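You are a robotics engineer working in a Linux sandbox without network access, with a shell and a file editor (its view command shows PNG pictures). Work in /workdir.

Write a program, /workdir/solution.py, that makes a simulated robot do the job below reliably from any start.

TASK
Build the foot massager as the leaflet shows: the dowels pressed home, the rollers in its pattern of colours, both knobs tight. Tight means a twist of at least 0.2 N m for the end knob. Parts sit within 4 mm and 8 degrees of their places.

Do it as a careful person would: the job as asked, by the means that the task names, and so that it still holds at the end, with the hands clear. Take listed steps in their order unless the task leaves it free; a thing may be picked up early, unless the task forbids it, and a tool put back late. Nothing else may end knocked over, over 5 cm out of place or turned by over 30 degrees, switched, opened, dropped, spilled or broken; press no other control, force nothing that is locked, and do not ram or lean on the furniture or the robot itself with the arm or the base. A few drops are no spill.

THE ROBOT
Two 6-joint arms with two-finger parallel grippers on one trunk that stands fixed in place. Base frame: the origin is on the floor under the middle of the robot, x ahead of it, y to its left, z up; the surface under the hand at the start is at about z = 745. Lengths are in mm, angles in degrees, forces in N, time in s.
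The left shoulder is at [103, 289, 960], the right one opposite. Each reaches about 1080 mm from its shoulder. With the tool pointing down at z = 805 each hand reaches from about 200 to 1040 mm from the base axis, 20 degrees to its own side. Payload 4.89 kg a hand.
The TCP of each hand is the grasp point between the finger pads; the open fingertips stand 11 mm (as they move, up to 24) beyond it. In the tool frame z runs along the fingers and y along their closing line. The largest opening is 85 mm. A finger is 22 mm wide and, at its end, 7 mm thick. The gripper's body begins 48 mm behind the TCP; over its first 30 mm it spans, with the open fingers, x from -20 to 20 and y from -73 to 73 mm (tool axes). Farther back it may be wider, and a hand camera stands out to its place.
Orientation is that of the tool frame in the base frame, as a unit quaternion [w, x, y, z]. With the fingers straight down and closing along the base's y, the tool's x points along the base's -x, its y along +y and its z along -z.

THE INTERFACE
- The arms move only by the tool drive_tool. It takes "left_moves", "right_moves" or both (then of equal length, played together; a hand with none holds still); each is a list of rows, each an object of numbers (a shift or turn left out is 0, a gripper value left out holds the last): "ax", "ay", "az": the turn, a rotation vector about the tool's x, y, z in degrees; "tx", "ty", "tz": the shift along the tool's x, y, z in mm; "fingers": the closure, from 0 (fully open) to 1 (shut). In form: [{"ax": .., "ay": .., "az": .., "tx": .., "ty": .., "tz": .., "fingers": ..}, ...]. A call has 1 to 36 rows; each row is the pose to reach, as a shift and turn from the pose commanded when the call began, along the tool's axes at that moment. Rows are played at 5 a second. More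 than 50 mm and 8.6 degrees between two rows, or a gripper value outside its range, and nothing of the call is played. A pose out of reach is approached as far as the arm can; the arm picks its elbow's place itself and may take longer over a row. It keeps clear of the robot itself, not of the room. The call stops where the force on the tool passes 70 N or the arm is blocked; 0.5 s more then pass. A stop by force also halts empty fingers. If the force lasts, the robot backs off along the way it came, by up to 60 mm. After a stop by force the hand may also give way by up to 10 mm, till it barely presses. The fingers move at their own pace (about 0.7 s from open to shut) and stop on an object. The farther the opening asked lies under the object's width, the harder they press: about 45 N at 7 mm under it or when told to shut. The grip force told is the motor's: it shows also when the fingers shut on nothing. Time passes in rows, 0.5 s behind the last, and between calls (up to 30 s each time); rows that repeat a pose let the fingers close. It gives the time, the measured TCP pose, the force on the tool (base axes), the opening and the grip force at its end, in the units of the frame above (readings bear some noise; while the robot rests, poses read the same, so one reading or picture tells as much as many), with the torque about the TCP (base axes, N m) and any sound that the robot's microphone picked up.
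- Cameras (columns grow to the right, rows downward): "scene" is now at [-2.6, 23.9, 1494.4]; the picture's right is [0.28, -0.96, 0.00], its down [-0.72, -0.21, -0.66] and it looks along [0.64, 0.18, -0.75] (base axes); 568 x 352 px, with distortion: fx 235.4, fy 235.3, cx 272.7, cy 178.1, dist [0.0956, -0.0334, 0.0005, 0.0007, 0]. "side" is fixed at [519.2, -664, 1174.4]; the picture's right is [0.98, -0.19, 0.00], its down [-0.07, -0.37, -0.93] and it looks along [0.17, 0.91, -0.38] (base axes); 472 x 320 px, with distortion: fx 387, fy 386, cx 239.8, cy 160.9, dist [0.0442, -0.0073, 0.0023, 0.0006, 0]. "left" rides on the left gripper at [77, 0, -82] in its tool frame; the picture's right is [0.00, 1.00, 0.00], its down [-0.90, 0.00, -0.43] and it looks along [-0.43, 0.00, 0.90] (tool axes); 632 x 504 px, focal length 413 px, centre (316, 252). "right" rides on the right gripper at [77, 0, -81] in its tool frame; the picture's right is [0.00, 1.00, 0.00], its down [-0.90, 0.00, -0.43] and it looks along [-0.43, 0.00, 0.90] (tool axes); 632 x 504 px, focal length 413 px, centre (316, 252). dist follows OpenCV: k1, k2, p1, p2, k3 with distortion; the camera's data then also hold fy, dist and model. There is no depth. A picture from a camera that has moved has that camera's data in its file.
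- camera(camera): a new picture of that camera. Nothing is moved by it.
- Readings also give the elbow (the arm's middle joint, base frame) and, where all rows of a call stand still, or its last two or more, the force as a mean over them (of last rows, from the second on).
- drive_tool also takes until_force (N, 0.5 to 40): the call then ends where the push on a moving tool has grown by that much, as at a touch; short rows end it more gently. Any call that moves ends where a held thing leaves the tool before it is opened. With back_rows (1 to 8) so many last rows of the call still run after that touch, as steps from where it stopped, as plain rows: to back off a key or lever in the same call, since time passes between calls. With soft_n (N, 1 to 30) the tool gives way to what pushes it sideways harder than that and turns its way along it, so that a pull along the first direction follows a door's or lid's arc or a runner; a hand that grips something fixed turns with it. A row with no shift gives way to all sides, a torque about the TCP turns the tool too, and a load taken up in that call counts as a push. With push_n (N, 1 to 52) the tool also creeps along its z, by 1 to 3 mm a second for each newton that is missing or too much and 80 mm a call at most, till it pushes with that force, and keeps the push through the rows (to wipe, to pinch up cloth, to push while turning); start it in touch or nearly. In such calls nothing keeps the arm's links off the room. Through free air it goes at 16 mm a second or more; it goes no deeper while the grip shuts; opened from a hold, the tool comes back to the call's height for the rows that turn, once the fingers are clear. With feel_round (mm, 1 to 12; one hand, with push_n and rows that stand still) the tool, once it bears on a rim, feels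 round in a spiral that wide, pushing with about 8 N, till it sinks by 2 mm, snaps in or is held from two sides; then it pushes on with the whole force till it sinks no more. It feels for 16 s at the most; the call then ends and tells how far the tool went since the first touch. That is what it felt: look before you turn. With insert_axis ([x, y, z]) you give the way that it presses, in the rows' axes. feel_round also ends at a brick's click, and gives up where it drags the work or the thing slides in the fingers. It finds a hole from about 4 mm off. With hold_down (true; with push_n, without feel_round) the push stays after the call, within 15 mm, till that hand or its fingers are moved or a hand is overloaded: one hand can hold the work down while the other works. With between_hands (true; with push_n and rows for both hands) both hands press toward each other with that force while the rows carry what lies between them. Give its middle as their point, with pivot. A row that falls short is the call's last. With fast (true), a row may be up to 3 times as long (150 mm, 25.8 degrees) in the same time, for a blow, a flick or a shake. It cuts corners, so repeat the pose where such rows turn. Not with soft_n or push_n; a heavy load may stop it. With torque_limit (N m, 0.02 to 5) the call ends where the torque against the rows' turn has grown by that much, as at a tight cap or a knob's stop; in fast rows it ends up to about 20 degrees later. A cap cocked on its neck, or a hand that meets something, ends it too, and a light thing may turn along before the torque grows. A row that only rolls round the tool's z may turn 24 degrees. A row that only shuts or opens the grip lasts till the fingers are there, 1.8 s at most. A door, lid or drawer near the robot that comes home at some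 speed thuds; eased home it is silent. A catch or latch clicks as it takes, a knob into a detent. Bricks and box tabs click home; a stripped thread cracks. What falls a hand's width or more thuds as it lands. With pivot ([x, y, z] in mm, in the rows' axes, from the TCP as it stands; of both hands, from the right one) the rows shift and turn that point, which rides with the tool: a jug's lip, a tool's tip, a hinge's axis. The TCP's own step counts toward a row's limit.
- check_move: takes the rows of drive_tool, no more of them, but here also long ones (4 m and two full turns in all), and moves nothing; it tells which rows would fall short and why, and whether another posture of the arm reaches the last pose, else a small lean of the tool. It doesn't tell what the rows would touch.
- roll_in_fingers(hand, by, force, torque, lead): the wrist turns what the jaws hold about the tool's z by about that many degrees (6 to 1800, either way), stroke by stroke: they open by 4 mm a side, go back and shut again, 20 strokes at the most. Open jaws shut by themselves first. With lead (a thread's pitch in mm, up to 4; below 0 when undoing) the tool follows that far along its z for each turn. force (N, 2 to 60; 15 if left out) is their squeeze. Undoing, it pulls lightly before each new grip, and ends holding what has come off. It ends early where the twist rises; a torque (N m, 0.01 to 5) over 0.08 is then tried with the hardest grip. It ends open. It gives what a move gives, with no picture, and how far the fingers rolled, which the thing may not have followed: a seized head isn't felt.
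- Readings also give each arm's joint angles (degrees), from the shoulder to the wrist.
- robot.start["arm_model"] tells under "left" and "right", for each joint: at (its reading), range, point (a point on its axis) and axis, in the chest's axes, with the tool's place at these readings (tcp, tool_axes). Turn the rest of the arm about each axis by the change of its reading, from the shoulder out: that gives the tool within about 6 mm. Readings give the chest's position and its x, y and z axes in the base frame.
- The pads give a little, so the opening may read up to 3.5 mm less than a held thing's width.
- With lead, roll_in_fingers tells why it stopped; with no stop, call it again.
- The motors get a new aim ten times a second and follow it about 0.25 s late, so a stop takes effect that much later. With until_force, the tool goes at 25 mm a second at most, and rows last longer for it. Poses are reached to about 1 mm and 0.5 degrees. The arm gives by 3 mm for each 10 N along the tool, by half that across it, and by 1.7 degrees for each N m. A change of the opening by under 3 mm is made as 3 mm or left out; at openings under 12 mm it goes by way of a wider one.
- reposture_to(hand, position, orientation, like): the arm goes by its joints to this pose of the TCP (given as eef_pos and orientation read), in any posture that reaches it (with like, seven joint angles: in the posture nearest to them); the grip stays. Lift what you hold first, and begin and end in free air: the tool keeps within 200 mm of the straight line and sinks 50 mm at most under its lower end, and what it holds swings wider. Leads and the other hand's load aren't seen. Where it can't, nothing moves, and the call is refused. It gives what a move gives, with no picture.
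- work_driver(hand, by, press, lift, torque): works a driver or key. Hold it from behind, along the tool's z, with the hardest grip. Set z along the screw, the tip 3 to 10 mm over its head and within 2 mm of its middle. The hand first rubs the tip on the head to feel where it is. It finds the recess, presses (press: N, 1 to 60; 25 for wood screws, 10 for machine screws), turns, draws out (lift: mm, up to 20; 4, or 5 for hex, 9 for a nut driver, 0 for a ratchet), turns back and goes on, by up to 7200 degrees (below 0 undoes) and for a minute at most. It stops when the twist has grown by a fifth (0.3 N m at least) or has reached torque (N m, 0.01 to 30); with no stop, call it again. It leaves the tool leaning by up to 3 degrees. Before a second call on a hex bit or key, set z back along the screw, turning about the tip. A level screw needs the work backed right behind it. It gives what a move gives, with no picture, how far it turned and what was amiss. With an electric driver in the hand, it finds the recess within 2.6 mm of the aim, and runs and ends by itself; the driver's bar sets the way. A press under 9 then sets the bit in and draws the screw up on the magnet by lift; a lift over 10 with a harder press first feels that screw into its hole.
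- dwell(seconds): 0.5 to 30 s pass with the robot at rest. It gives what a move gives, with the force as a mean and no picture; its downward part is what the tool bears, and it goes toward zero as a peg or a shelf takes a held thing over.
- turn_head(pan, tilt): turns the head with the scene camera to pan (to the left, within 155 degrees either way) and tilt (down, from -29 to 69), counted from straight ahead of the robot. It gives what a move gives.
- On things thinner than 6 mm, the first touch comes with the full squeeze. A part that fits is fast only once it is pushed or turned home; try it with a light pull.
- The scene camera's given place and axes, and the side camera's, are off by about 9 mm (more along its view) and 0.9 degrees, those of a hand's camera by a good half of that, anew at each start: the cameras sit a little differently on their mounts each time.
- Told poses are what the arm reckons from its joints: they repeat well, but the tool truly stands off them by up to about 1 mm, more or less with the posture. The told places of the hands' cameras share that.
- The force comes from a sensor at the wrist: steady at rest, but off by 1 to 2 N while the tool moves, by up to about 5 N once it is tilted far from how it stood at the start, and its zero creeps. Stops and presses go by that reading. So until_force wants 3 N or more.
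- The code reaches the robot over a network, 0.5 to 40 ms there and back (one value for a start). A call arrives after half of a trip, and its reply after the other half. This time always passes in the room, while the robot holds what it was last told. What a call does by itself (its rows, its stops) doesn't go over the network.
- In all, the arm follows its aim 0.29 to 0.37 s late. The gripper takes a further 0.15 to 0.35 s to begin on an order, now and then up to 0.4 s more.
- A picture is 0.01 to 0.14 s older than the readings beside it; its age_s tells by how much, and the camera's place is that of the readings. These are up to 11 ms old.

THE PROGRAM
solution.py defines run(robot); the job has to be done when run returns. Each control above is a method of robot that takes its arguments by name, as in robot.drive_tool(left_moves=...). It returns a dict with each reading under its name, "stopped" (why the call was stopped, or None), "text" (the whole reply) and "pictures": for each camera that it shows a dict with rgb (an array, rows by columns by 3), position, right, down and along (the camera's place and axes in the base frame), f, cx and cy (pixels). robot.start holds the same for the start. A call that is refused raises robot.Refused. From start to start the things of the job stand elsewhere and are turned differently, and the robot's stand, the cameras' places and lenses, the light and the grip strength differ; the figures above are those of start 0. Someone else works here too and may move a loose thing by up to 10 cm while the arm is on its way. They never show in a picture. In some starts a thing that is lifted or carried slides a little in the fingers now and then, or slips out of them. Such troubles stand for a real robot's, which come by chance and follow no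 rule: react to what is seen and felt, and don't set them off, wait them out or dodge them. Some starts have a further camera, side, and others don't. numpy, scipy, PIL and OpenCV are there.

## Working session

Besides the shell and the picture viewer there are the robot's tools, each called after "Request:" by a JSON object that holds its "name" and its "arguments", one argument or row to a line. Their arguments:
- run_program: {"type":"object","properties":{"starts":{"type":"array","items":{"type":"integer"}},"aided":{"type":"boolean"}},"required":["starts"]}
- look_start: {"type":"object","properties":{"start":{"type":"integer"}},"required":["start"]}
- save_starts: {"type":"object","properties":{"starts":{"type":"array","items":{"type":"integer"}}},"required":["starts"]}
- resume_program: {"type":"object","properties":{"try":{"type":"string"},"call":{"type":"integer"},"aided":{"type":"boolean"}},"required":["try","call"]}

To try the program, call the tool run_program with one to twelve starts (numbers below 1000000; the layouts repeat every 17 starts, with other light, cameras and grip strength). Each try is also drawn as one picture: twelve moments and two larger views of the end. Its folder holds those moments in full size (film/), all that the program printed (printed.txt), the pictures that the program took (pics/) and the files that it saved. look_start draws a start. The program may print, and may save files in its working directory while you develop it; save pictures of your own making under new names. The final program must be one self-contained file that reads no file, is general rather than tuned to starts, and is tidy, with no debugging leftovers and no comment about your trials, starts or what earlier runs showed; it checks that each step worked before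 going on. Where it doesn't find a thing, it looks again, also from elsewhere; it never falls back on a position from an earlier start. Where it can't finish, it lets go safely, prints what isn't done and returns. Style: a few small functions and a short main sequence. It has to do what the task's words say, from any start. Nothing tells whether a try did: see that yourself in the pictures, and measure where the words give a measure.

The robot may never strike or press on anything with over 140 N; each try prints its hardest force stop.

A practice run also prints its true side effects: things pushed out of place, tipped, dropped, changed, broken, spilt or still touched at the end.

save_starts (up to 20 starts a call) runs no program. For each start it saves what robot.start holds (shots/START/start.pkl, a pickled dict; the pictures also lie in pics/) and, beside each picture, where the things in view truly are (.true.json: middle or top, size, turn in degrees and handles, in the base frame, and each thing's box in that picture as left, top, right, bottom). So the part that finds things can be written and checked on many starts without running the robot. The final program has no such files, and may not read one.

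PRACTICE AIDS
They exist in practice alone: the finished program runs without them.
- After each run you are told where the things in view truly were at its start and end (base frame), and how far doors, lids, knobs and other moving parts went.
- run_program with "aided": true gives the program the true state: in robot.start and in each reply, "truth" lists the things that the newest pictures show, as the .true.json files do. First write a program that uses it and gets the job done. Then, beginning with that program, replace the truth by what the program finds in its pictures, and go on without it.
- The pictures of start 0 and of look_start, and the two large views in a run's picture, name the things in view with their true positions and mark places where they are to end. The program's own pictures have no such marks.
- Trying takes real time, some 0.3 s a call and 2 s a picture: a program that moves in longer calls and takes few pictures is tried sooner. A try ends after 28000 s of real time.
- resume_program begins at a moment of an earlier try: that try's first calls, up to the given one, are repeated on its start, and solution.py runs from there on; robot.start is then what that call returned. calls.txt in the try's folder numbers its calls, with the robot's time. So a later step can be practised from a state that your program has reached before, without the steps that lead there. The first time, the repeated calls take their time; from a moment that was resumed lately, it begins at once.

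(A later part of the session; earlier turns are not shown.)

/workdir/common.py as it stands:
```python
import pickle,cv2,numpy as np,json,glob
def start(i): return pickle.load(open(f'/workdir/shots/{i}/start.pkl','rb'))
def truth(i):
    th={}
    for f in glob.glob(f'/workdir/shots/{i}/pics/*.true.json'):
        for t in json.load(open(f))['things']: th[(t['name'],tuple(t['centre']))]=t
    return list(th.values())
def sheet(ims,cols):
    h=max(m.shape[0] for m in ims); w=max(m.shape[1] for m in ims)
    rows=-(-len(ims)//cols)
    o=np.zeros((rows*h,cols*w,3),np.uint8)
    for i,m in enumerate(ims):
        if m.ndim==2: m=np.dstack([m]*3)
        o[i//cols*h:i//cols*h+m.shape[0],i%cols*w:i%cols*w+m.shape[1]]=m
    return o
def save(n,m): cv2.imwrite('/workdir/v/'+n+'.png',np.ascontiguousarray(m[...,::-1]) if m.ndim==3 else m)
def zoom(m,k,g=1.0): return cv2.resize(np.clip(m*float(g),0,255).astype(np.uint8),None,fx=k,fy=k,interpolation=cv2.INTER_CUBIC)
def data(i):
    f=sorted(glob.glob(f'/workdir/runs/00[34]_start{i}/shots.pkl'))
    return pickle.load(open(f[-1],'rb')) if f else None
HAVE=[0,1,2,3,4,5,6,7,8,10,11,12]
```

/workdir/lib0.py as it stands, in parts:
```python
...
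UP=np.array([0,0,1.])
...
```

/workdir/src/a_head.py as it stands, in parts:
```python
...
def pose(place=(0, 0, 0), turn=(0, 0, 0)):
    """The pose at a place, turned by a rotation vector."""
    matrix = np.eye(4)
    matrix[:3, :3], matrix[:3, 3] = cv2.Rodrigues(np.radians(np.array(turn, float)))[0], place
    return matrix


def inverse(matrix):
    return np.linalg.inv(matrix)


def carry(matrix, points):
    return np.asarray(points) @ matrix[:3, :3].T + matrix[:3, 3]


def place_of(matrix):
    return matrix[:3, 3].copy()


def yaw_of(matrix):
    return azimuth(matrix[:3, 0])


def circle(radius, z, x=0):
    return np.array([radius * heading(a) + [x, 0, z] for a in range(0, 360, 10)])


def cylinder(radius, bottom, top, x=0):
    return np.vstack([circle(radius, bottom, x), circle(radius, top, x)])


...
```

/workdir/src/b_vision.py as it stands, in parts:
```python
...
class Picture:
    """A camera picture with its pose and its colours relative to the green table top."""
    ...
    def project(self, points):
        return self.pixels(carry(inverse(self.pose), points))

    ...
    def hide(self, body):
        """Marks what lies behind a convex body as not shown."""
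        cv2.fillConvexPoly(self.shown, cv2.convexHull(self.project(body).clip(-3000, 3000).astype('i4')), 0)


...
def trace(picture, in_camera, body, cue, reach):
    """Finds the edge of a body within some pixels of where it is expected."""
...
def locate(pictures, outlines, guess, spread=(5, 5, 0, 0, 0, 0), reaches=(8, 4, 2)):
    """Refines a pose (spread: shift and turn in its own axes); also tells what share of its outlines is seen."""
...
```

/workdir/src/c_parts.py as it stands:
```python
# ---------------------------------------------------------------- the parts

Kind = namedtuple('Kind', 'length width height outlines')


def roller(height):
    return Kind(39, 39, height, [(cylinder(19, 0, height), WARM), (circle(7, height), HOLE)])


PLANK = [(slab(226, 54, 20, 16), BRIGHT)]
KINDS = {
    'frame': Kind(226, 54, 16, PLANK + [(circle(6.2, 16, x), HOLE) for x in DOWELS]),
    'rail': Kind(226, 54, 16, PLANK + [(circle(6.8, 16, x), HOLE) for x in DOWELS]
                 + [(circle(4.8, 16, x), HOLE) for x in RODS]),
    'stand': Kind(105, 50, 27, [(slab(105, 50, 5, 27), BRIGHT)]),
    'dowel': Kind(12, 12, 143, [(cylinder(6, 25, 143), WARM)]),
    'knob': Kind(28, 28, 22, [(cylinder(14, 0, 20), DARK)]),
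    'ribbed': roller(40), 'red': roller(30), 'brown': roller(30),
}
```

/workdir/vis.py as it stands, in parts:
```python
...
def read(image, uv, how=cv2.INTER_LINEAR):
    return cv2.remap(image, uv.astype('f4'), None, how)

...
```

```bash
cd /workdir && cat >> src/c_parts.py <<'E'
CELL = 2.5


class Part:
    def __init__(self, kind, where):
        self.kind, self.pose = kind, where
        self.length, self.width, self.height, self.outlines = KINDS[kind]

    @property
    def place(self):
        return place_of(self.pose)


def grid(table, depths, alongs, z=0):
    return carry(table, np.stack(np.meshgrid(depths, alongs, [z], indexing='ij'), -1)[:, :, 0])


def find_table(pictures, yaws):
    """The pose of the table's front left corner: x runs to the back, y to the left, where the wall is."""
    depths, alongs = np.arange(100, 1400, 5.), np.arange(-1200, 1200, 5.)
    layers = [(picture, picture.table * picture.shown, np.minimum(picture.light, 1) ** 2) for picture in pictures]

    def front(yaw):
        points = grid(pose(UP * TABLE, UP * yaw), depths, alongs)
        green = np.max([picture.at(table * light, points) for picture, table, light in layers], 0).sum(1)
        rise = green[3:] - green[:-3]
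        return rise.max(), yaw, depths[rise.argmax()] + 7.5

    _, yaw, depth = max(map(front, yaws))
    level = pose(UP * TABLE, UP * yaw)
    points = grid(level, depth + np.arange(15, 400, 5.), alongs)
    green = np.max([picture.at(table, points) for picture, table, _ in layers], 0).mean(0)
    drop = green[:-3] - green[3:] + np.convolve(green, np.r_[-np.ones(20), np.ones(20)] / 20, 'same')[2:-1]
    return level @ pose((depth, alongs[drop.argmax()] + 7.5, 0))


def kit_middle(picture, table):
    """How far along the table the wooden things lie."""
    alongs = np.arange(-1800, 0, 5.)
    points = grid(table, np.arange(20, 420, 5.), alongs, 16)
    wood = (picture.at(picture.warm, points) > .3) & (picture.at(picture.cold, points) < -.1)
    return np.median(alongs[np.nonzero(wood)[1]])


def footprint(length, width, yaw):
    """A map template that rewards something solid of that size with bare table around it."""
    steps = np.arange(-(size := int(length / 2 / CELL) + 6), size + 1) * CELL
    local = abs(carry(pose(turn=-UP * yaw), grid(pose(), steps, steps)))[..., :2]
    radius = width / 2 if length == width else 12
    beyond = local - [length / 2 - radius, width / 2 - radius]
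    gap = np.linalg.norm(np.maximum(beyond, 0), axis=-1) - radius
    inside, around = (gap < -2) & (gap > -12), (gap > 3) & (gap < 10)
    return (inside / inside.sum() - around / around.sum()).astype('f4')


class Survey:
    """What a set of pictures shows on the table: where it is bare, and the parts standing on it."""

    def __init__(self, pictures, table, middle):
        self.pictures, self.table = pictures, table
        self.points = grid(table, np.arange(0, 540, CELL), np.arange(middle - 620, min(middle + 620, 0), CELL))
        self.bare = self.shows_table(0)
        self.seen = np.any([picture.at(picture.shown, self.points) > .99 for picture in pictures], 0)

    def shows_table(self, z):
        return np.any([picture.at(picture.table * picture.shown, self.points + UP * z) > .5
                       for picture in self.pictures], 0)

    def solid(self, height):
        return (self.seen & ~self.bare & ~self.shows_table(height)).astype('f4')

    def candidates(self, kind, least):
        """Poses where the outline of a kind of part fits the map, the best first."""
        length, width, height, _ = KINDS[kind]
        solid, yaws = self.solid(height - 3), range(0, 180, 3) if length > width else [0]
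        scores = np.array([cv2.filter2D(solid, -1, footprint(length, width, yaw), borderType=cv2.BORDER_CONSTANT)
                           for yaw in yaws])
        while scores.max() > least:
            turn, row, column = np.unravel_index(scores.argmax(), scores.shape)
            place = self.points[row, column]
            yield pose(place, UP * (yaw_of(self.table) + yaws[turn])), scores.max()
            scores[:, np.linalg.norm(self.points - place, axis=-1) < max(width, .3 * length)] = 0

    def showing(self, where):
        return [picture for picture in self.pictures if picture.at(picture.shown, carry(where, circle(20, 16))).all()]

    def colour(self, where, radius, z):
        """Median warmth, coldness and lightness of a ring."""
        ring = carry(where, circle(radius, z))
        return np.median([[picture.at(layer, ring) for layer in (picture.warm, picture.cold, picture.light)]
                          for picture in self.showing(where)], axis=(0, 2, 3))


E
cat > dev.py <<'E'
from common import *
import sys,time
for f in sorted(glob.glob('/workdir/src/*.py')): exec(compile(open(f).read(),f,'exec'))
np.set_printoptions(suppress=True,precision=2,linewidth=220)
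def overlay(pic,items,k=2,g=1.4):
    im=zoom(pic.data['rgb'],k,g); im[cv2.resize(pic.shown,None,fx=k,fy=k,interpolation=0)==0]//=2
    for T,outl in items:
        for b,c in outl:
            e=trace(pic,inverse(pic.pose)@T,b,c,2)
            h=cv2.convexHull(((pic.project(carry(T,b))+.5)*k*16).astype('i4')); cv2.polylines(im,[h],True,(255,255,0),1,cv2.LINE_AA,4)
            for u in e.pixels: cv2.circle(im,tuple(((u+.5)*k).astype(int)),1,(255,0,255),-1)
    return im
E
cat > t5.py <<'E'
from dev import *
C=pickle.load(open('cal.pkl','rb'))
def mk(p,mount=pose()):
    T=pose(p['tcp']); T[:3,:3]=p['R']; pic=Picture(p,mount,T)
    for s in (1,-1):
        pic.hide(carry(T,box((-14,14),(s*39.5,s*59.5),(16,-30)))); pic.hide(carry(T,box((-20,20),(s*39.5,s*80),(-20,-55))))
    return pic
if __name__=='__main__':
  ims=[]
  for i in range(17):
    sc=Picture(start(i)['pictures']['scene']); tb=find_table([sc],np.arange(-70,70,.5)); mid=kit_middle(sc,tb)
    print(i,place_of(tb),round(yaw_of(tb),1),mid)
    if i not in HAVE: continue
    P=[mk(p,pose(C[i,p['side']][:3],C[i,p['side']][3:6]) if (i,p['side']) in C else pose()) for p in data(i) if p['tag']=='survey']
    t=time.time(); tb=find_table(P,yaw_of(tb)+np.arange(-1.5,1.6,.5)); S=Survey(P,tb,mid); print('    hand',len(P),place_of(tb),round(yaw_of(tb),1))
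    im=np.dstack([S.solid(13)*255,S.solid(27)*255,S.seen*80]).astype('u1'); im=zoom(im,1.25)
    for k in ('rail','stand','red','knob'):
        c=list(S.candidates(k,.4)); print('    ',k,np.array([s for _,s in c]))
    ims.append(im[::-1,::-1])
  print(time.time()-t); save('a',sheet(ims,3))
E
python3 t5.py
```

```text
0 [481.92 641.73 745.  ] 0.5 -480.0
    hand 10 [482.5 637.5 745. ] 0.0
     rail [0.97 0.95 0.6  0.53 0.53 0.51 0.51 0.51 0.48 0.46 0.43 0.4 ]
     stand [0.96 0.84 0.82 0.82 0.8  0.69 0.68 0.66 0.62 0.62 0.59 0.53 0.43 0.41]
     red [1.   1.   1.   1.   1.   1.   1.   1.   1.   1.   1.   1.   0.98 0.9  0.84 0.81 0.79 0.78 0.7  0.67 0.67 0.62 0.6  0.56 0.55 0.55 0.54 0.53 0.53 0.53 0.53 0.53 0.53 0.53 0.53 0.53 0.51 0.42]
     knob [1.   1.   0.95 0.93 0.91 0.82 0.8  0.78 0.76 0.75 0.74 0.74 0.74 0.74 0.73 0.7  0.65 0.64 0.64 0.64 0.63 0.63 0.62 0.61 0.61 0.59 0.59 0.57 0.57 0.57 0.57 0.57 0.57 0.57 0.57 0.56 0.55 0.55 0.54 0.54 0.53 0.51 0.51
 0.51 0.5  0.49 0.49 0.47 0.46 0.45 0.45 0.43 0.43]
1 [847.42 131.14 745.  ] -44.5 -395.0
    hand 6 [855.6 109.6 745. ] -45.0
     rail [0.97 0.97 0.56 0.55 0.54 0.52 0.51 0.5  0.44 0.41]
     stand [0.98 0.84 0.84 0.83 0.81 0.72 0.71 0.63 0.59 0.58 0.42]
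     red [1.   1.   1.   1.   1.   1.   1.   1.   1.   1.   1.   0.99 0.98 0.92 0.84 0.82 0.82 0.75 0.7  0.66 0.65 0.61 0.59 0.58 0.58 0.56 0.54 0.54 0.53 0.53 0.52 0.52 0.51 0.49]
     knob [1.   0.99 0.99 0.93 0.93 0.77 0.77 0.75 0.75 0.74 0.72 0.71 0.68 0.67 0.67 0.66 0.64 0.63 0.62 0.61 0.61 0.61 0.61 0.59 0.59 0.57 0.57 0.57 0.56 0.56 0.55 0.55 0.55 0.54 0.54 0.54 0.51 0.51 0.51 0.5  0.5  0.49 0.42
 0.41]
2 [588.56 692.39 745.  ] -0.5 -490.0
    hand 8 [577.5 687.5 745. ] 0.0
     rail [0.86 0.83 0.54 0.53 0.51 0.51 0.51 0.5  0.44 0.44 0.4 ]
     stand [0.89 0.85 0.83 0.8  0.7  0.69 0.66 0.62 0.6  0.56 0.54 0.47 0.44 0.41]
     red [1.   1.   1.   0.99 0.97 0.96 0.96 0.91 0.86 0.86 0.86 0.85 0.84 0.83 0.82 0.8  0.78 0.77 0.76 0.73 0.69 0.66 0.64 0.63 0.57 0.55 0.54 0.53 0.53 0.53 0.53 0.52 0.52 0.49 0.49 0.48 0.46 0.44 0.43]
     knob [0.97 0.97 0.97 0.95 0.95 0.94 0.93 0.91 0.91 0.91 0.91 0.9  0.89 0.87 0.84 0.82 0.78 0.73 0.73 0.64 0.62 0.62 0.61 0.61 0.61 0.58 0.57 0.57 0.57 0.57 0.57 0.56 0.55 0.55 0.55 0.55 0.55 0.55 0.55 0.55 0.54 0.53 0.53
 0.53 0.52 0.51 0.51 0.51 0.48 0.48 0.47 0.42 0.41 0.41]
3 [592.5 582.5 745. ] 0.0 -455.0
    hand 8 [577.5 587.5 745. ] 0.0
     rail [0.98 0.95 0.63 0.54 0.54 0.53 0.51 0.51 0.43 0.41]
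     stand [0.94 0.84 0.84 0.81 0.78 0.74 0.68 0.6  0.57 0.56 0.55 0.44 0.44 0.43 0.41 0.41 0.4 ]
     red [1.   1.   1.   1.   1.   1.   1.   1.   1.   1.   1.   0.99 0.98 0.91 0.84 0.84 0.81 0.78 0.77 0.7  0.67 0.67 0.66 0.66 0.65 0.64 0.62 0.61 0.61 0.58 0.57 0.56 0.54 0.53 0.53 0.53 0.51 0.51]
     knob [1.   1.   0.97 0.94 0.92 0.84 0.82 0.82 0.82 0.78 0.77 0.77 0.76 0.75 0.72 0.72 0.72 0.71 0.7  0.7  0.68 0.67 0.66 0.65 0.64 0.64 0.62 0.61 0.61 0.59 0.58 0.57 0.57 0.56 0.56 0.55 0.55 0.54 0.53 0.52 0.52 0.51 0.51
 0.5  0.5  0.49 0.45 0.43 0.42 0.42 0.42 0.4 ]
4 [567.5 587.5 745. ] 0.0 -465.0
    hand 8 [577.5 582.5 745. ] 0.0
     rail [0.98 0.95 0.59 0.59 0.53 0.53 0.51 0.51 0.49 0.48 0.45 0.42 0.42]
     stand [0.96 0.85 0.84 0.82 0.81 0.79 0.71 0.71 0.58 0.52 0.52 0.52 0.52 0.43 0.43 0.42 0.4 ]
     red [1.   1.   1.   1.   1.   1.   1.   1.   1.   1.   1.   0.99 0.85 0.84 0.83 0.8  0.8  0.75 0.73 0.72 0.66 0.65 0.6  0.59 0.55 0.54 0.53 0.53 0.53 0.53 0.53 0.53 0.52 0.52 0.52 0.51 0.49 0.43]
     knob [1.   1.   0.97 0.93 0.91 0.84 0.82 0.78 0.76 0.74 0.74 0.72 0.72 0.72 0.72 0.71 0.7  0.69 0.67 0.66 0.66 0.66 0.59 0.58 0.57 0.57 0.57 0.57 0.57 0.57 0.57 0.57 0.56 0.55 0.55 0.54 0.54 0.54 0.53 0.53 0.51 0.51 0.5
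 0.5  0.49 0.47 0.47 0.44 0.43 0.43 0.42]
5 [532.5 642.5 745. ] 0.0 -510.0
    hand 9 [527.5 637.5 745. ] 0.0
     rail [0.98 0.93 0.55 0.55 0.54 0.51 0.51 0.5  0.4 ]
     stand [0.97 0.83 0.81 0.81 0.79 0.74 0.7  0.69 0.64 0.63 0.54 0.42 0.42 0.42 0.41]
     red [1.   1.   1.   1.   1.   1.   1.   1.   1.   1.   1.   0.99 0.96 0.92 0.83 0.83 0.79 0.77 0.72 0.69 0.68 0.68 0.68 0.62 0.61 0.61 0.6  0.57 0.56 0.55 0.55 0.55 0.53 0.53 0.52 0.52 0.52 0.51 0.48 0.47 0.42]
     knob [1.   0.99 0.98 0.97 0.95 0.86 0.77 0.76 0.76 0.75 0.74 0.74 0.74 0.73 0.7  0.69 0.68 0.67 0.67 0.67 0.66 0.66 0.65 0.64 0.64 0.63 0.63 0.62 0.59 0.59 0.59 0.57 0.57 0.57 0.56 0.56 0.56 0.55 0.55 0.54 0.51 0.51 0.51
 0.51 0.5  0.49 0.47 0.45 0.44 0.43 0.42 0.41 0.41]
6 [594.64 647.16 745.  ] -1.5 -520.0
    hand 8 [582.5 637.5 745. ] 0.0
     rail [0.98 0.87 0.54 0.51 0.51 0.51 0.48 0.48 0.48 0.47 0.46 0.46]
     stand [0.97 0.8  0.78 0.76 0.71 0.69 0.69 0.68 0.64 0.6  0.59 0.52 0.49 0.43 0.42 0.42 0.4 ]
     red [1.   1.   1.   1.   1.   1.   1.   1.   1.   0.99 0.98 0.95 0.94 0.91 0.86 0.8  0.78 0.76 0.76 0.75 0.74 0.73 0.72 0.68 0.66 0.62 0.57 0.57 0.56 0.56 0.56 0.54 0.53 0.53 0.53 0.53 0.53 0.53 0.49 0.48 0.48 0.48 0.46
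 0.44 0.41]
     knob [0.97 0.96 0.91 0.91 0.87 0.87 0.85 0.82 0.8  0.8  0.77 0.74 0.73 0.72 0.7  0.69 0.69 0.68 0.66 0.63 0.63 0.63 0.61 0.6  0.59 0.59 0.59 0.58 0.57 0.57 0.57 0.57 0.57 0.57 0.57 0.57 0.57 0.56 0.56 0.56 0.55 0.55 0.53
 0.51 0.51 0.51 0.51 0.51 0.49 0.49 0.43 0.42 0.41 0.41 0.41]
7 [582.93 592.42 745.  ] -1.0 -525.0
    hand 8 [582.5 587.5 745. ] 0.0
     rail [0.93 0.92 0.61 0.57 0.51 0.51 0.51 0.5  0.47 0.46 0.43 0.42 0.41]
     stand [0.96 0.85 0.8  0.8  0.79 0.74 0.69 0.67 0.66 0.63 0.62 0.59 0.55 0.42]
     red [1.   1.   1.   1.   1.   1.   1.   1.   1.   1.   1.   0.98 0.97 0.95 0.92 0.86 0.83 0.8  0.78 0.72 0.67 0.66 0.62 0.62 0.6  0.6  0.53 0.53 0.53 0.53 0.53 0.53 0.53 0.53 0.53 0.53 0.53 0.53 0.53 0.51 0.5  0.48 0.48
 0.46 0.46]
     knob [1.   1.   0.98 0.89 0.88 0.86 0.83 0.8  0.78 0.76 0.73 0.72 0.72 0.72 0.72 0.71 0.68 0.66 0.66 0.66 0.66 0.65 0.64 0.63 0.63 0.61 0.59 0.58 0.57 0.57 0.57 0.57 0.57 0.57 0.57 0.57 0.56 0.56 0.55 0.55 0.55 0.54 0.54
 0.53 0.52 0.52 0.51 0.51 0.49 0.49 0.49 0.48 0.47 0.46 0.43 0.43 0.42 0.42 0.42 0.41]
8 [517.5 572.5 745. ] 0.0 -460.0
    hand 9 [527.4  587.12 745.  ] 0.5
     rail [0.95 0.94 0.55 0.54 0.51 0.51 0.51 0.5  0.47 0.42 0.4 ]
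     stand [0.97 0.83 0.83 0.79 0.77 0.76 0.75 0.7  0.7  0.69 0.62 0.47 0.44 0.44 0.42 0.42 0.41 0.41 0.41 0.4 ]
     red [1.   1.   1.   1.   1.   1.   1.   1.   1.   1.   1.   1.   1.   1.   0.91 0.84 0.8  0.79 0.75 0.74 0.72 0.71 0.67 0.66 0.61 0.61 0.61 0.59 0.56 0.56 0.53 0.53 0.53 0.53 0.52 0.52 0.52]
     knob [1.   1.   0.95 0.93 0.88 0.84 0.83 0.82 0.76 0.76 0.76 0.76 0.73 0.73 0.72 0.72 0.69 0.68 0.67 0.66 0.65 0.65 0.64 0.64 0.64 0.62 0.61 0.57 0.57 0.57 0.57 0.57 0.57 0.57 0.57 0.55 0.55 0.54 0.53 0.53 0.52 0.52 0.51
 0.5  0.5  0.44]
9 [447.5 587.5 745. ] 0.0 -445.0
10 [542.69 592.79 745.  ] -0.5 -510.0
    hand 9 [527.5 587.5 745. ] 0.0
     rail [0.98 0.93 0.57 0.57 0.53 0.51 0.49 0.49 0.48 0.43 0.42 0.41 0.41]
     stand [0.97 0.85 0.83 0.8  0.79 0.76 0.69 0.6  0.56 0.56 0.52 0.49 0.48 0.43 0.43 0.42 0.42]
     red [1.   1.   1.   1.   1.   1.   1.   1.   0.99 0.99 0.98 0.96 0.88 0.85 0.83 0.8  0.77 0.75 0.72 0.71 0.69 0.66 0.62 0.6  0.59 0.57 0.57 0.53 0.53 0.53 0.53 0.53 0.53 0.52 0.51 0.49 0.46 0.43 0.43 0.43 0.4 ]
     knob [1.   1.   0.95 0.91 0.91 0.87 0.8  0.78 0.78 0.76 0.76 0.76 0.73 0.72 0.72 0.71 0.71 0.7  0.7  0.7  0.69 0.65 0.62 0.61 0.59 0.59 0.57 0.57 0.57 0.57 0.57 0.56 0.55 0.55 0.54 0.54 0.53 0.53 0.53 0.53 0.53 0.52 0.52
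 0.51 0.51 0.5  0.5  0.5  0.49 0.49 0.48 0.42 0.42 0.42 0.41 0.41 0.41]
11 [493.61 698.22 745.  ] -0.5 -485.0
    hand 9 [477.5 687.5 745. ] 0.0
     rail [0.97 0.95 0.54 0.54 0.53 0.52 0.51 0.51 0.47 0.46 0.45]
     stand [1.   0.85 0.84 0.83 0.81 0.7  0.7  0.69 0.66 0.58 0.54 0.48 0.47 0.45 0.44 0.43 0.42 0.4 ]
     red [1.   1.   1.   1.   1.   1.   1.   1.   1.   1.   1.   1.   0.99 0.91 0.85 0.82 0.79 0.78 0.76 0.72 0.66 0.65 0.61 0.61 0.59 0.57 0.54 0.54 0.53 0.53 0.53 0.53 0.52 0.52 0.51 0.47 0.44 0.43 0.42 0.4 ]
     knob [1.   1.   0.96 0.9  0.88 0.84 0.78 0.76 0.73 0.73 0.72 0.71 0.7  0.7  0.68 0.68 0.66 0.64 0.63 0.62 0.62 0.61 0.61 0.61 0.6  0.6  0.59 0.58 0.57 0.57 0.57 0.57 0.57 0.57 0.56 0.56 0.56 0.55 0.55 0.55 0.55 0.54 0.54
 0.54 0.52 0.52 0.51 0.5  0.49 0.48 0.47 0.46 0.45 0.42 0.42 0.41 0.41 0.41 0.41]
12 [552.5 587.5 745. ] 0.0 -465.0
    hand 9 [582.5 582.5 745. ] 0.0
     rail [0.96 0.82 0.53 0.53 0.52 0.51 0.5  0.45 0.44 0.42 0.41]
     stand [0.81 0.8  0.8  0.79 0.78 0.74 0.67 0.67 0.62 0.51 0.51 0.48 0.43 0.42 0.41]
     red [1.   1.   1.   1.   1.   1.   1.   1.   1.   0.99 0.98 0.96 0.95 0.81 0.79 0.77 0.74 0.74 0.73 0.71 0.7  0.68 0.62 0.6  0.59 0.59 0.56 0.56 0.55 0.55 0.53 0.53 0.53 0.53 0.52 0.52 0.52 0.49 0.42 0.41]
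     knob [1.   1.   0.99 0.98 0.97 0.89 0.81 0.8  0.78 0.78 0.76 0.75 0.74 0.74 0.71 0.71 0.7  0.69 0.68 0.67 0.67 0.65 0.64 0.63 0.62 0.61 0.61 0.59 0.58 0.57 0.57 0.57 0.57 0.57 0.56 0.55 0.54 0.54 0.54 0.54 0.51 0.51 0.51
 0.49 0.49 0.48 0.46 0.46 0.43 0.41 0.4 ]
13 [531.29 646.87 745.  ] 1.0 -500.0
14 [477.44 581.69 745.  ] 0.5 -540.0
15 [507.5 582.5 745. ] 0.0 -470.0
16 [342.53 570.51 745.  ] 0.5 -475.0
9.630323648452759
```

View /workdir/v/a.png

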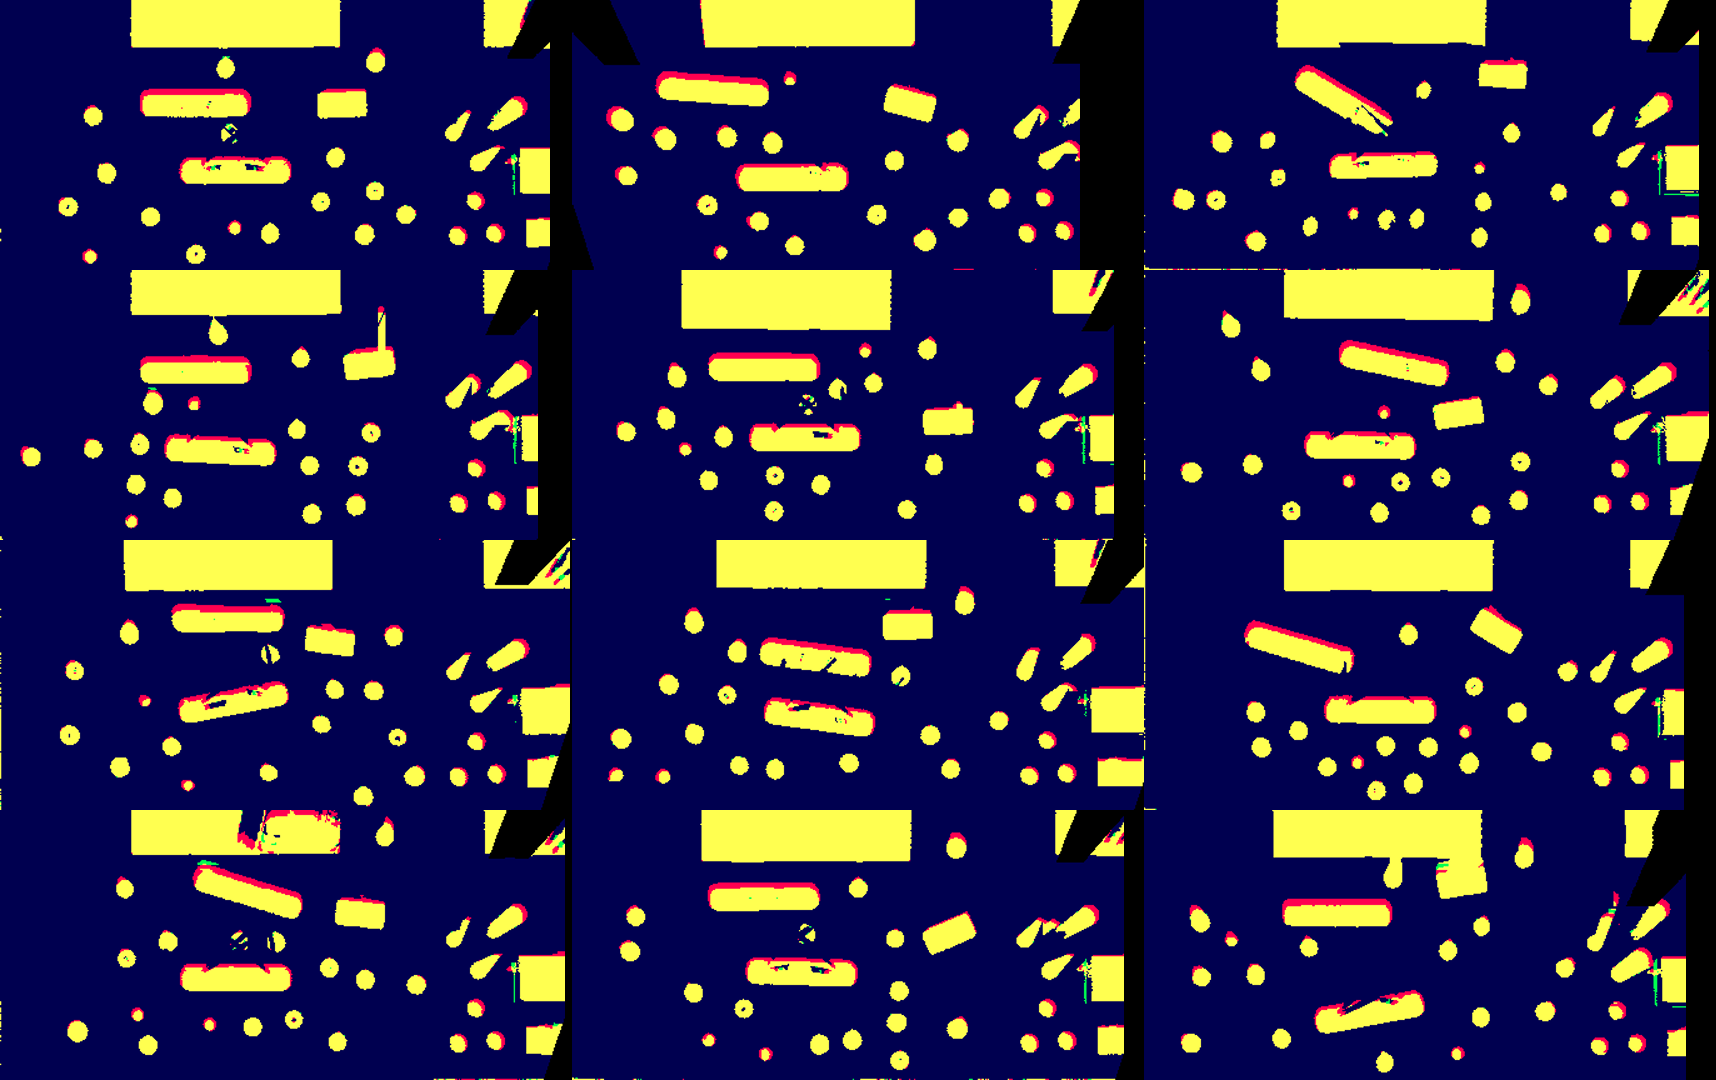

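```bash
cd /workdir && python3 - <<'E'
s=open('src/c_parts.py').read()
s=s[:s.index('class Survey:')]
s+='''class Survey:
    """A top view of the table, made from several pictures."""

    def __init__(self, pictures, table, middle):
        self.pictures, self.yaw = pictures, yaw_of(table)
        self.points = grid(table, np.arange(0, 560, CELL), np.arange(middle - 620, min(middle + 620, 0), CELL))
        self.seen = np.any([picture.at(picture.shown, self.points) > .99 for picture in pictures], 0)

    def solid(self, height):
        """The cells where no picture shows bare table, neither at its level nor through that height."""
        bare = [picture.at(picture.table * picture.shown, self.points + UP * z) > .5
                for picture in self.pictures for z in (0, height)]
        return self.seen & ~np.any(bare, 0)

    def beside(self, part):
        """How far each cell lies outside a part."""
        return outside(carry(inverse(part.pose), self.points), part.length, part.width)

    def candidates(self, kind, known):
        """Parts of a kind where its footprint fits the map, clear of known parts, the best fit first."""
        length, width, height, _ = KINDS[kind]
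        solid, yaws = self.solid(height - 3).astype('f4'), range(0, 180, 3) if length > width else [0]
        scores = np.array([cv2.filter2D(solid, -1, footprint(length, width, yaw), borderType=cv2.BORDER_CONSTANT)
                           for yaw in yaws])
        for part in known:
            scores[:, self.beside(part) < width / 2 - 4] = 0
        while scores.max() > .55:
            turn, row, column = np.unravel_index(scores.argmax(), scores.shape)
            part = Part(kind, pose(self.points[row, column], UP * (self.yaw + yaws[turn])))
            scores[:, self.beside(part) < width / 2 - 4] = 0
            if self.showing(part):
                yield part

    def showing(self, part):
        top = carry(part.pose, circle(10, part.height))
        return [picture for picture in self.pictures if picture.at(picture.shown, top).mean() > .7]

    def colour(self, part):
        ring = carry(part.pose, circle(min(12, .3 * part.width), part.height))
        warm, cold, light = np.median([[picture.at(layer, ring) for layer in (picture.warm, picture.cold, picture.light)]
                                       for picture in self.showing(part)], axis=(0, 2, 3))
        part.tint = warm, cold, light
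        if cold > .3 or warm < .29:
            return 'black' if light < .8 and cold < .3 else 'other'
        if warm > .68:
            return 'red' if cold > -.15 else 'other'
        return 'wood' if light > .68 else 'brown'

    def confirms(self, part, least):
        """Sets a part right by its edges, and tells whether enough of them are there."""
        spread = (5, 5, 0, 0, 0, 3 * (part.length > part.width))
        part.pose, part.share = locate(self.showing(part), part.outlines, part.pose, spread)
        return part.share > least

    def planks(self):
        """The frame, and the rail if that lies on the table: it is the one with open outer holes."""
        planks = [part for part in self.candidates('frame', []) if self.confirms(part, .45)][:2]
        planks.sort(key=lambda part: locate(self.showing(part), KINDS['rail'].outlines[3:], part.pose, reaches=[2])[1])
        return planks[:1] + [Part('rail', part.pose) for part in planks[1:]]

    def loose_parts(self, planks):
        parts = []
        for picture, x in product(self.pictures, RODS):
            picture.hide(carry(planks[0].pose, cylinder(9, BASE_TOP, ROD_TOP, x)))
        for stand in self.candidates('stand', planks):
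            if self.colour(stand) == 'wood' and self.confirms(stand, .4):
                dowels = [Part('dowel', stand.pose @ pose((x, 0, 4))) for x in (-27.5, 27.5)]
                parts = [stand] + [dowel for dowel in dowels if self.confirms(dowel, .3)]
                break
        for shape, kinds in (('red', {'red': 'red', 'brown': 'brown', 'wood': 'ribbed'}), ('knob', {'black': 'knob'})):
            for found in self.candidates(shape, planks + parts):
                if self.colour(found) in kinds and self.confirms(part := Part(kinds[self.colour(found)], found.pose), .2):
                    parts.append(part); part.tint = found.tint
        return parts


def calibrate(pictures, planks):
    """How the hand camera truly sits on its mount, from the planks' edges and those of its own open fingers."""
    steady = np.percentile([picture.data['rgb'] for picture in pictures], 70, axis=0)
    fingers = Picture(dict(pictures[0].data, rgb=steady), tool=pictures[0].tool)
    for side in (1, -1):
        fingers.hide(carry(fingers.tool, box((-15, 15), (side * 38, side * 70), (-22, -60))))
        fingers.hide(carry(fingers.tool, box((-15, 15), (side * 54, side * 80), (2, -60))))
    tip = [(sign * (8 + 2.8 * math.cos(a)), 8 + 2.8 * math.sin(a)) for a in np.linspace(0, 1.57, 5) for sign in (1, -1)]
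    pads = [(np.array([[x, side * y, z] for x, z in tip + [(10.8, -26), (-10.8, -26)] for y in (42.75, 49.3)]), DARK)
            for side in (1, -1)]
    sights = [(picture, n) for picture in pictures for n, plank in enumerate(planks)
              if picture.at(picture.shown, carry(plank.pose, PLANK[0][0])).mean() > .45]
    told = np.array([inverse(picture.told) @ planks[n].pose for picture, n in sights])
    hand = np.mean([inverse(picture.told) @ picture.tool for picture in pictures], 0)

    def placing(x):
        shifts = np.array([pose((dx, dy, x[6]), UP * yaw) for dx, dy, yaw in x[7:].reshape(-1, 3)])
        return inverse(pose(x[:3], x[3:6])) @ np.concatenate([[hand], told @ shifts[[n for _, n in sights]]])

    views = [(fingers, pads)] + [(picture, planks[n].outlines) for picture, n in sights]
    x, counts = fit(views, placing, [8, 8, 12, .8, .8, .8, 1] + [10, 10, 2] * len(planks), (16, 12, 6, 3, 2))
    return pose(x[:3], x[3:6]), x, [c.sum(0)[0] / c.sum(0)[1] for c in counts]


'''
s=s.replace('''    local = abs(carry(pose(turn=-UP * yaw), grid(pose(), steps, steps)))[..., :2]
    radius = width / 2 if length == width else 12
    beyond = local - [length / 2 - radius, width / 2 - radius]
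    gap = np.linalg.norm(np.maximum(beyond, 0), axis=-1) - radius
''','''    gap = outside(grid(pose(turn=-UP * yaw), steps, steps), length, width)
''').replace('def footprint(','''def outside(points, length, width):
    """How far points lie outside a disc or a rounded oblong."""
    radius = width / 2 if length == width else 14
    beyond = abs(points[..., :2]) - [length / 2 - radius, width / 2 - radius]
    return np.linalg.norm(np.maximum(beyond, 0), axis=-1) - radius


def footprint(''')
open('src/c_parts.py','w').write(s)
E
cat > t6.py <<'E'
from t5 import *
from collections import Counter
for i in map(int,sys.argv[1:]) if sys.argv[1:] else HAVE:
    t=time.time()
    sc=Picture(start(i)['pictures']['scene']); tb=find_table([sc],np.arange(-70,70,2)); mid=kit_middle(sc,tb)
    D=[p for p in data(i) if p['tag']=='survey']; P=[mk(p) for p in D]
    planks=Survey(P,tb,mid).planks(); t1=time.time()-t
    for side in ('left','right'):
        Q=[a for a,p in zip(P,D) if p['side']==side]
        if not Q: continue
        m,x,sup=calibrate(Q,planks)
        print('  ',side,len(Q),x[:7],'diff',(x[:6]-C[i,side][:6]) if (i,side) in C else None,round(sup[0],2),round(min(sup),2))
        for a in Q: a.pose=a.told@m
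    t2=time.time()-t
    tb=find_table(P,yaw_of(tb)+np.arange(-2,2.1,.5)); S=Survey(P,tb,mid); planks=S.planks(); parts=planks+S.loose_parts(planks)
    T=truth(i); errs=[]
    for th in T:
        k=[k for k in KINDS if k in th['name'].split()][0]
        errs.append(min([np.linalg.norm(p.place[:2]-th['centre'][:2]) for p in parts if p.kind==k]+[999]))
    print(i,dict(Counter(p.kind for p in parts)),'err',round(max(errs),1),round(np.mean(errs),1),'t',round(t1),round(t2),round(time.time()-t))
    if sys.argv[1:]:
        for p in parts: print(p.kind,p.place,round(getattr(p,'share',0),2),np.array(getattr(p,'tint',0)))
        save('a',sheet([overlay(a,[(p.pose,p.outlines) for p in parts],1.5) for a in P[:4]+P[-2:]],2))
E
python3 t6.py
```

```text
   left 6 [ 2.22 -0.59  2.13 -0.41 -0.06 -0.46  0.02] diff [ 0.14  1.29  0.93 -0.11 -0.05 -0.02] 0.94 0.94
   right 4 [ 1.21  3.34 -6.12 -0.2  -0.21 -0.36 -0.4 ] diff [-4.36  1.06  0.32  0.15 -0.07 -0.13] 0.26 0.26
0 {'frame': 1, 'rail': 1, 'stand': 1, 'dowel': 2, 'red': 4, 'ribbed': 7, 'brown': 5, 'knob': 6} err 5.2 2.3 t 1 2 4
   right 6 [-0.73  0.46  1.03 -0.33 -0.15  0.17  0.15] diff [ 0.55 -0.19 -1.19 -0.15 -0.11 -0.06] 0.8 0.8
1 {'frame': 1, 'rail': 1, 'stand': 1, 'dowel': 2, 'brown': 5, 'ribbed': 6, 'red': 4, 'knob': 5} err 1.8 0.8 t 1 1 3
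   left 5 [-2.02  6.44 -2.82 -0.08  0.48  0.06  0.36] diff [-5.3   9.29  4.07 -0.04  0.07 -0.01] 0.34 0.34
   right 3 [-3.25 -3.69  9.01  0.11  0.29 -0.65 -0.38] diff None 0.81 0.81
2 {'frame': 1, 'rail': 1, 'stand': 1, 'dowel': 2, 'brown': 5, 'ribbed': 6, 'red': 4, 'knob': 2} err 13.2 10.5 t 1 2 3
   left 5 [-4.52  1.25  0.47 -0.31 -0.45 -0.16 -0.04] diff [ 0.72  0.66  0.96 -0.08 -0.16 -0.02] 0.74 0.74
   right 3 [ 2.25  1.09 -3.41  0.39 -0.28 -0.21 -0.25] diff [ 0.    0.67  0.94  0.09 -0.04  0.01] 0.78 0.78
3 {'frame': 1, 'rail': 1, 'stand': 1, 'dowel': 2, 'red': 4, 'ribbed': 6, 'brown': 6, 'knob': 6} err 1.1 0.6 t 1 2 3
   left 5 [ 3.02 -1.34 -9.61  0.45 -0.42  0.51 -0.46] diff [1.75 0.74 0.15 0.13 0.   0.02] 0.84 0.84
   right 3 [-1.39 -1.2   1.6  -0.15  0.69  0.3  -0.12] diff [-8.69 -6.14  1.14 -0.36  0.67  0.03] 0.18 0.18
4 {'frame': 1, 'rail': 1, 'stand': 1, 'dowel': 2, 'red': 4, 'ribbed': 6, 'brown': 5, 'knob': 4} err 6.1 1.7 t 1 1 3
   left 6 [ 2.43  1.68 -8.45  0.5   0.09 -0.04 -0.3 ] diff [ 0.72  1.42  0.55  0.03  0.08 -0.  ] 0.75 0.75
   right 3 [-1.98 -0.83  1.31 -0.4  -0.06  0.47  0.03] diff [-0.09  0.54  1.53 -0.1   0.18 -0.03] 0.79 0.79
5 {'frame': 1, 'rail': 1, 'stand': 1, 'dowel': 2, 'brown': 5, 'ribbed': 6, 'red': 4, 'knob': 5} err 1.3 0.6 t 1 1 3Traceback (most recent call last):
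  File "/workdir/t6.py", line 11, in <module>
    m,x,sup=calibrate(Q,planks)
            ~~~~~~~~~^^^^^^^^^^
  File "/workdir/src/c_parts.py", line 177, in calibrate
    x, counts = fit(views, placing, [8, 8, 12, .8, .8, .8, 1] + [10, 10, 2] * len(planks), (16, 12, 6, 3, 2))
                ~~~^^^^^^^^^^^^^^^^^^^^^^^^^^^^^^^^^^^^^^^^^^^^^^^^^^^^^^^^^^^^^^^^^^^^^^^^^^^^^^^^^^^^^^^^^^
  File "/workdir/src/b_vision.py", line 95, in fit
    for (picture, outlines), placed in zip(views, placing(x * spread))]
                                                  ~~~~~~~^^^^^^^^^^^^
  File "/workdir/src/c_parts.py", line 174, in placing
    return inverse(pose(x[:3], x[3:6])) @ np.concatenate([[hand], told @ shifts[[n for _, n in sights]]])
                                          ~~~~~~~~~~~~~~^^^^^^^^^^^^^^^^^^^^^^^^^^^^^^^^^^^^^^^^^^^^^^^^^
ValueError: all the input arrays must have same number of dimensions, but the array at index 0 has 3 dimension(s) and the array at index 1 has 0 dimension(s)
```

```bash
cd /workdir && python3 - <<'E'
s=open('src/c_parts.py').read()
s=s.replace('''    def placing(x):
        shifts = np.array([pose((dx, dy, x[6]), UP * yaw) for dx, dy, yaw in x[7:].reshape(-1, 3)])
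        return inverse(pose(x[:3], x[3:6])) @ np''','''    rough = fit([(fingers, pads)], lambda x: [pose(-x) @ hand], (8, 8, 12), (45, 30, 15, 6))[0]

    def placing(x):
        shifts = np.array([pose((dx, dy, x[6]), UP * yaw) for dx, dy, yaw in x[7:].reshape(-1, 3)])
        return inverse(pose(rough + x[:3], x[3:6])) @ np''').replace('''[8, 8, 12, .8, .8, .8, 1] + [10, 10, 2] * len(planks), (16, 12, 6, 3, 2))
    return pose(x[:3], x[3:6])''','''[3, 3, 3, .8, .8, .8, 1] + [10, 10, 2] * len(planks), (16, 12, 6, 3, 2))
    x[:3] += rough
    return pose(x[:3], x[3:6])''').replace("pictures], 0)\n\n    rough","pictures], 0)\n    rough")
open('src/c_parts.py','w').write(s)
E
sed -i "s/planks=Survey(P,tb,mid).planks()/planks=list(Survey(P,tb,mid).candidates('frame',[]))[:2]/" t6.py; python3 t6.py; python3 t6.py 3
```

```text
   left 6 [ 2.22 -0.39  1.82 -0.4  -0.05 -0.46  0.32] diff [ 0.14  1.49  0.61 -0.1  -0.04 -0.02] 0.81 0.81
   right 4 [ 5.69  3.67 -5.88 -0.19 -0.22 -0.37 -0.52] diff [ 0.13  1.39  0.56  0.16 -0.08 -0.14] 0.8 0.8
0 {'frame': 1, 'rail': 1, 'stand': 1, 'dowel': 2, 'red': 4, 'ribbed': 6, 'brown': 5, 'knob': 6} err 1.2 0.7 t 1 2 4
   right 6 [-0.73  0.46  1.03 -0.33 -0.15  0.17  0.15] diff [ 0.55 -0.19 -1.2  -0.15 -0.11 -0.06] 0.8 0.8
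1 {'frame': 1, 'rail': 1, 'stand': 1, 'dowel': 2, 'brown': 5, 'ribbed': 6, 'red': 4, 'knob': 5} err 1.8 0.8 t 1 1 3
   left 5 [ 3.71 -4.51 -6.92 -0.09  0.48  0.05 -0.55] diff [ 0.43 -1.67 -0.03 -0.06  0.06 -0.02] 0.77 0.77
   right 3 [-3.18 -4.07  9.24  0.08  0.3  -0.64 -0.59] diff None 0.99 0.95
2 {'frame': 1, 'rail': 1, 'stand': 1, 'dowel': 2, 'brown': 5, 'ribbed': 6, 'red': 4, 'knob': 5} err 2.0 1.0 t 1 1 3
   left 5 [-4.51  1.26  0.46 -0.31 -0.46 -0.16 -0.02] diff [ 0.73  0.67  0.95 -0.08 -0.16 -0.02] 0.74 0.74
   right 3 [ 2.27  1.08 -3.41  0.39 -0.29 -0.21 -0.26] diff [ 0.03  0.66  0.94  0.09 -0.05  0.01] 0.77 0.77
3 {'frame': 1, 'rail': 1, 'stand': 1, 'dowel': 2, 'red': 4, 'ribbed': 6, 'brown': 6, 'knob': 6} err 1.2 0.7 t 1 1 3
   left 5 [ 2.99 -1.5  -9.51  0.38 -0.41  0.5   0.12] diff [1.72 0.58 0.25 0.06 0.01 0.01] 0.84 0.84
   right 3 [ 7.69  5.36  0.62  0.28  0.01  0.17 -0.2 ] diff [ 0.38  0.42  0.16  0.07 -0.02 -0.1 ] 0.8 0.8
4 {'frame': 1, 'rail': 1, 'stand': 1, 'dowel': 2, 'red': 4, 'brown': 5, 'ribbed': 6, 'knob': 3} err 1.2 0.6 t 1 1 3
   left 6 [ 2.5   1.6  -8.4   0.47  0.06 -0.04  0.11] diff [ 0.8   1.34  0.61 -0.01  0.05  0.  ] 0.75 0.75
   right 3 [-1.98 -0.85  1.32 -0.42 -0.05  0.49  0.04] diff [-0.09  0.52  1.53 -0.11  0.19 -0.01] 0.79 0.79
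5 {'frame': 1, 'rail': 1, 'stand': 1, 'dowel': 2, 'brown': 5, 'ribbed': 6, 'red': 4, 'knob': 5} err 1.2 0.5 t 1 2 3
   left 5 [-1.18  2.94  3.25  0.52  0.24 -0.4   0.68] diff [ 1.01 -0.55 -0.28 -0.12 -0.    0.03] 0.96 0.92
   right 3 [-1.38  0.15  2.24 -0.2   0.09  0.25 -0.76] diff None 0.79 0.79
6 {'frame': 1, 'rail': 1, 'stand': 1, 'dowel': 2, 'ribbed': 6, 'brown': 5, 'red': 4, 'knob': 4} err 1.5 1.0 t 1 1 3
   left 5 [-4.17 -0.28  1.85 -0.08 -0.02 -0.05 -0.  ] diff [-0.87  0.15  0.59 -0.03 -0.03  0.03] 0.92 0.92
   right 3 [-1.24 -0.75 -1.87 -0.13  0.07 -0.21 -0.45] diff [-0.8  -0.52  0.94  0.03 -0.02 -0.08] 0.84 0.84
7 {'frame': 1, 'rail': 1, 'stand': 1, 'dowel': 2, 'brown': 5, 'ribbed': 6, 'red': 4, 'knob': 5} err 1.5 0.8 t 1 1 3
   left 6 [-0.72  4.78  5.06 -0.36 -0.15 -0.1   0.36] diff [-0.31  0.87  0.92 -0.16  0.04 -0.02] 0.82 0.82
   right 3 [-2.59  2.4   9.41 -0.05 -0.21  0.15  0.67] diff [-0.71  0.96 -0.08  0.17  0.17 -0.11] 0.97 0.94
8 {'frame': 1, 'rail': 1, 'stand': 1, 'dowel': 2, 'brown': 5, 'ribbed': 6, 'red': 4, 'knob': 5} err 1.3 0.8 t 1 1 3
   left 6 [-1.27  0.4  -2.09  0.48  0.01  0.13  0.05] diff [ 1.45 -0.11  0.55 -0.05 -0.06 -0.01] 0.79 0.79
   right 3 [-5.99  0.57 10.9  -0.18 -0.01  0.57  0.01] diff [ 0.21  0.29 -0.02  0.08 -0.02 -0.03] 0.86 0.86
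10 {'frame': 1, 'rail': 1, 'stand': 1, 'dowel': 2, 'ribbed': 6, 'brown': 5, 'red': 4, 'knob': 5} err 1.4 0.5 t 1 1 3
   left 6 [-1.98 -1.16 -4.35 -0.04  0.52 -0.38  0.28] diff [-1.04 -0.59  0.12 -0.12 -0.02 -0.02] 0.78 0.78
   right 3 [ -2.56   0.56 -12.01  -0.06   0.06   0.22  -0.57] diff [-0.67 -0.44  0.88 -0.   -0.02 -0.18] 0.8 0.8
11 {'frame': 1, 'rail': 1, 'stand': 1, 'dowel': 2, 'brown': 5, 'ribbed': 6, 'red': 4, 'knob': 4} err 1.1 0.5 t 1 1 3
   left 6 [ 5.27 -3.    9.87 -0.21 -0.1   0.2  -0.21] diff [ 1.56 -0.06  0.99 -0.13  0.01  0.04] 0.87 0.87
   right 3 [ 0.97  5.64 -6.04  0.33 -0.57  0.04  0.76] diff [ 0.65  0.64  1.03 -0.11  0.02 -0.04] 0.84 0.84
12 {'frame': 1, 'rail': 1, 'stand': 1, 'dowel': 2, 'ribbed': 7, 'red': 4, 'brown': 5, 'knob': 5} err 1.6 0.6 t 1 1 3
   left 5 [-4.51  1.26  0.46 -0.31 -0.46 -0.16 -0.02] diff [ 0.73  0.67  0.95 -0.08 -0.16 -0.02] 0.74 0.74
   right 3 [ 2.27  1.08 -3.41  0.39 -0.29 -0.21 -0.26] diff [ 0.03  0.66  0.94  0.09 -0.05  0.01] 0.77 0.77
3 {'frame': 1, 'rail': 1, 'stand': 1, 'dowel': 2, 'red': 4, 'ribbed': 6, 'brown': 6, 'knob': 6} err 1.2 0.7 t 1 1 3
frame [755.25 145.6  745.  ] 0.9 0
rail [915.36 194.8  745.  ] 0 0
stand [ 925.3  -153.51  745.  ] 0.75 [ 0.37 -0.24  0.96]
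dowel [ 928.12 -177.64  749.  ] 0.72 0
dowel [ 921.7  -124.06  749.  ] 0.72 0
red [627.85 -36.51 745.  ] 0.81 [0.83 0.1  0.68]
red [ 644.   -124.39  745.  ] 0.81 [1.   0.08 0.59]
ribbed [659.81 241.12 745.  ] 0.87 [ 0.32 -0.16  1.35]
ribbed [687.   313.61 745.  ] 0.86 [ 0.33 -0.19  1.27]
red [ 722.53 -128.92  745.  ] 0.88 [1.15 0.05 0.49]
ribbed [724.65 -32.06 745.  ] 0.8 [ 0.32 -0.17  1.34]
brown [742.12 521.26 745.  ] 0.74 [ 0.46 -0.08  0.42]
brown [758.53 398.6  745.  ] 0.89 [ 0.41 -0.01  0.48]
ribbed [765.83 305.67 745.  ] 0.89 [ 0.33 -0.2   1.26]
ribbed [796.27  -6.74 745.  ] 0.74 [ 0.34 -0.21  1.3 ]
ribbed [846.78 281.5  745.  ] 0.9 [ 0.35 -0.21  1.1 ]
brown [ 788.1  -154.71  745.  ] 0.96 [0.38 0.01 0.59]
brown [937.62 -14.63 745.  ] 0.74 [ 0.48 -0.09  0.49]
red [984.88 149.78 745.  ] 0.77 [1.28 0.01 0.43]
brown [ 796.69 -372.03  745.  ] 0.35 [ 0.55 -0.56  0.31]
brown [ 645.22 -482.73  745.  ] 0.27 [0.35 0.05 0.54]
knob [614.58 322.96 745.  ] 0.96 [0.21 0.08 0.42]
knob [849.07 197.56 745.  ] 1.0 [0.21 0.06 0.37]
knob [ 853.97 -317.04  745.  ] 0.35 [0.1  0.07 0.21]
knob [ 871.24 -398.46  745.  ] 0.27 [0.15 0.03 0.75]
knob [ 884.39 -359.41  745.  ] 0.46 [0.14 0.13 0.39]
knob [1124.49 -392.48  745.  ] 0.23 [0.19 0.06 0.67]
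```

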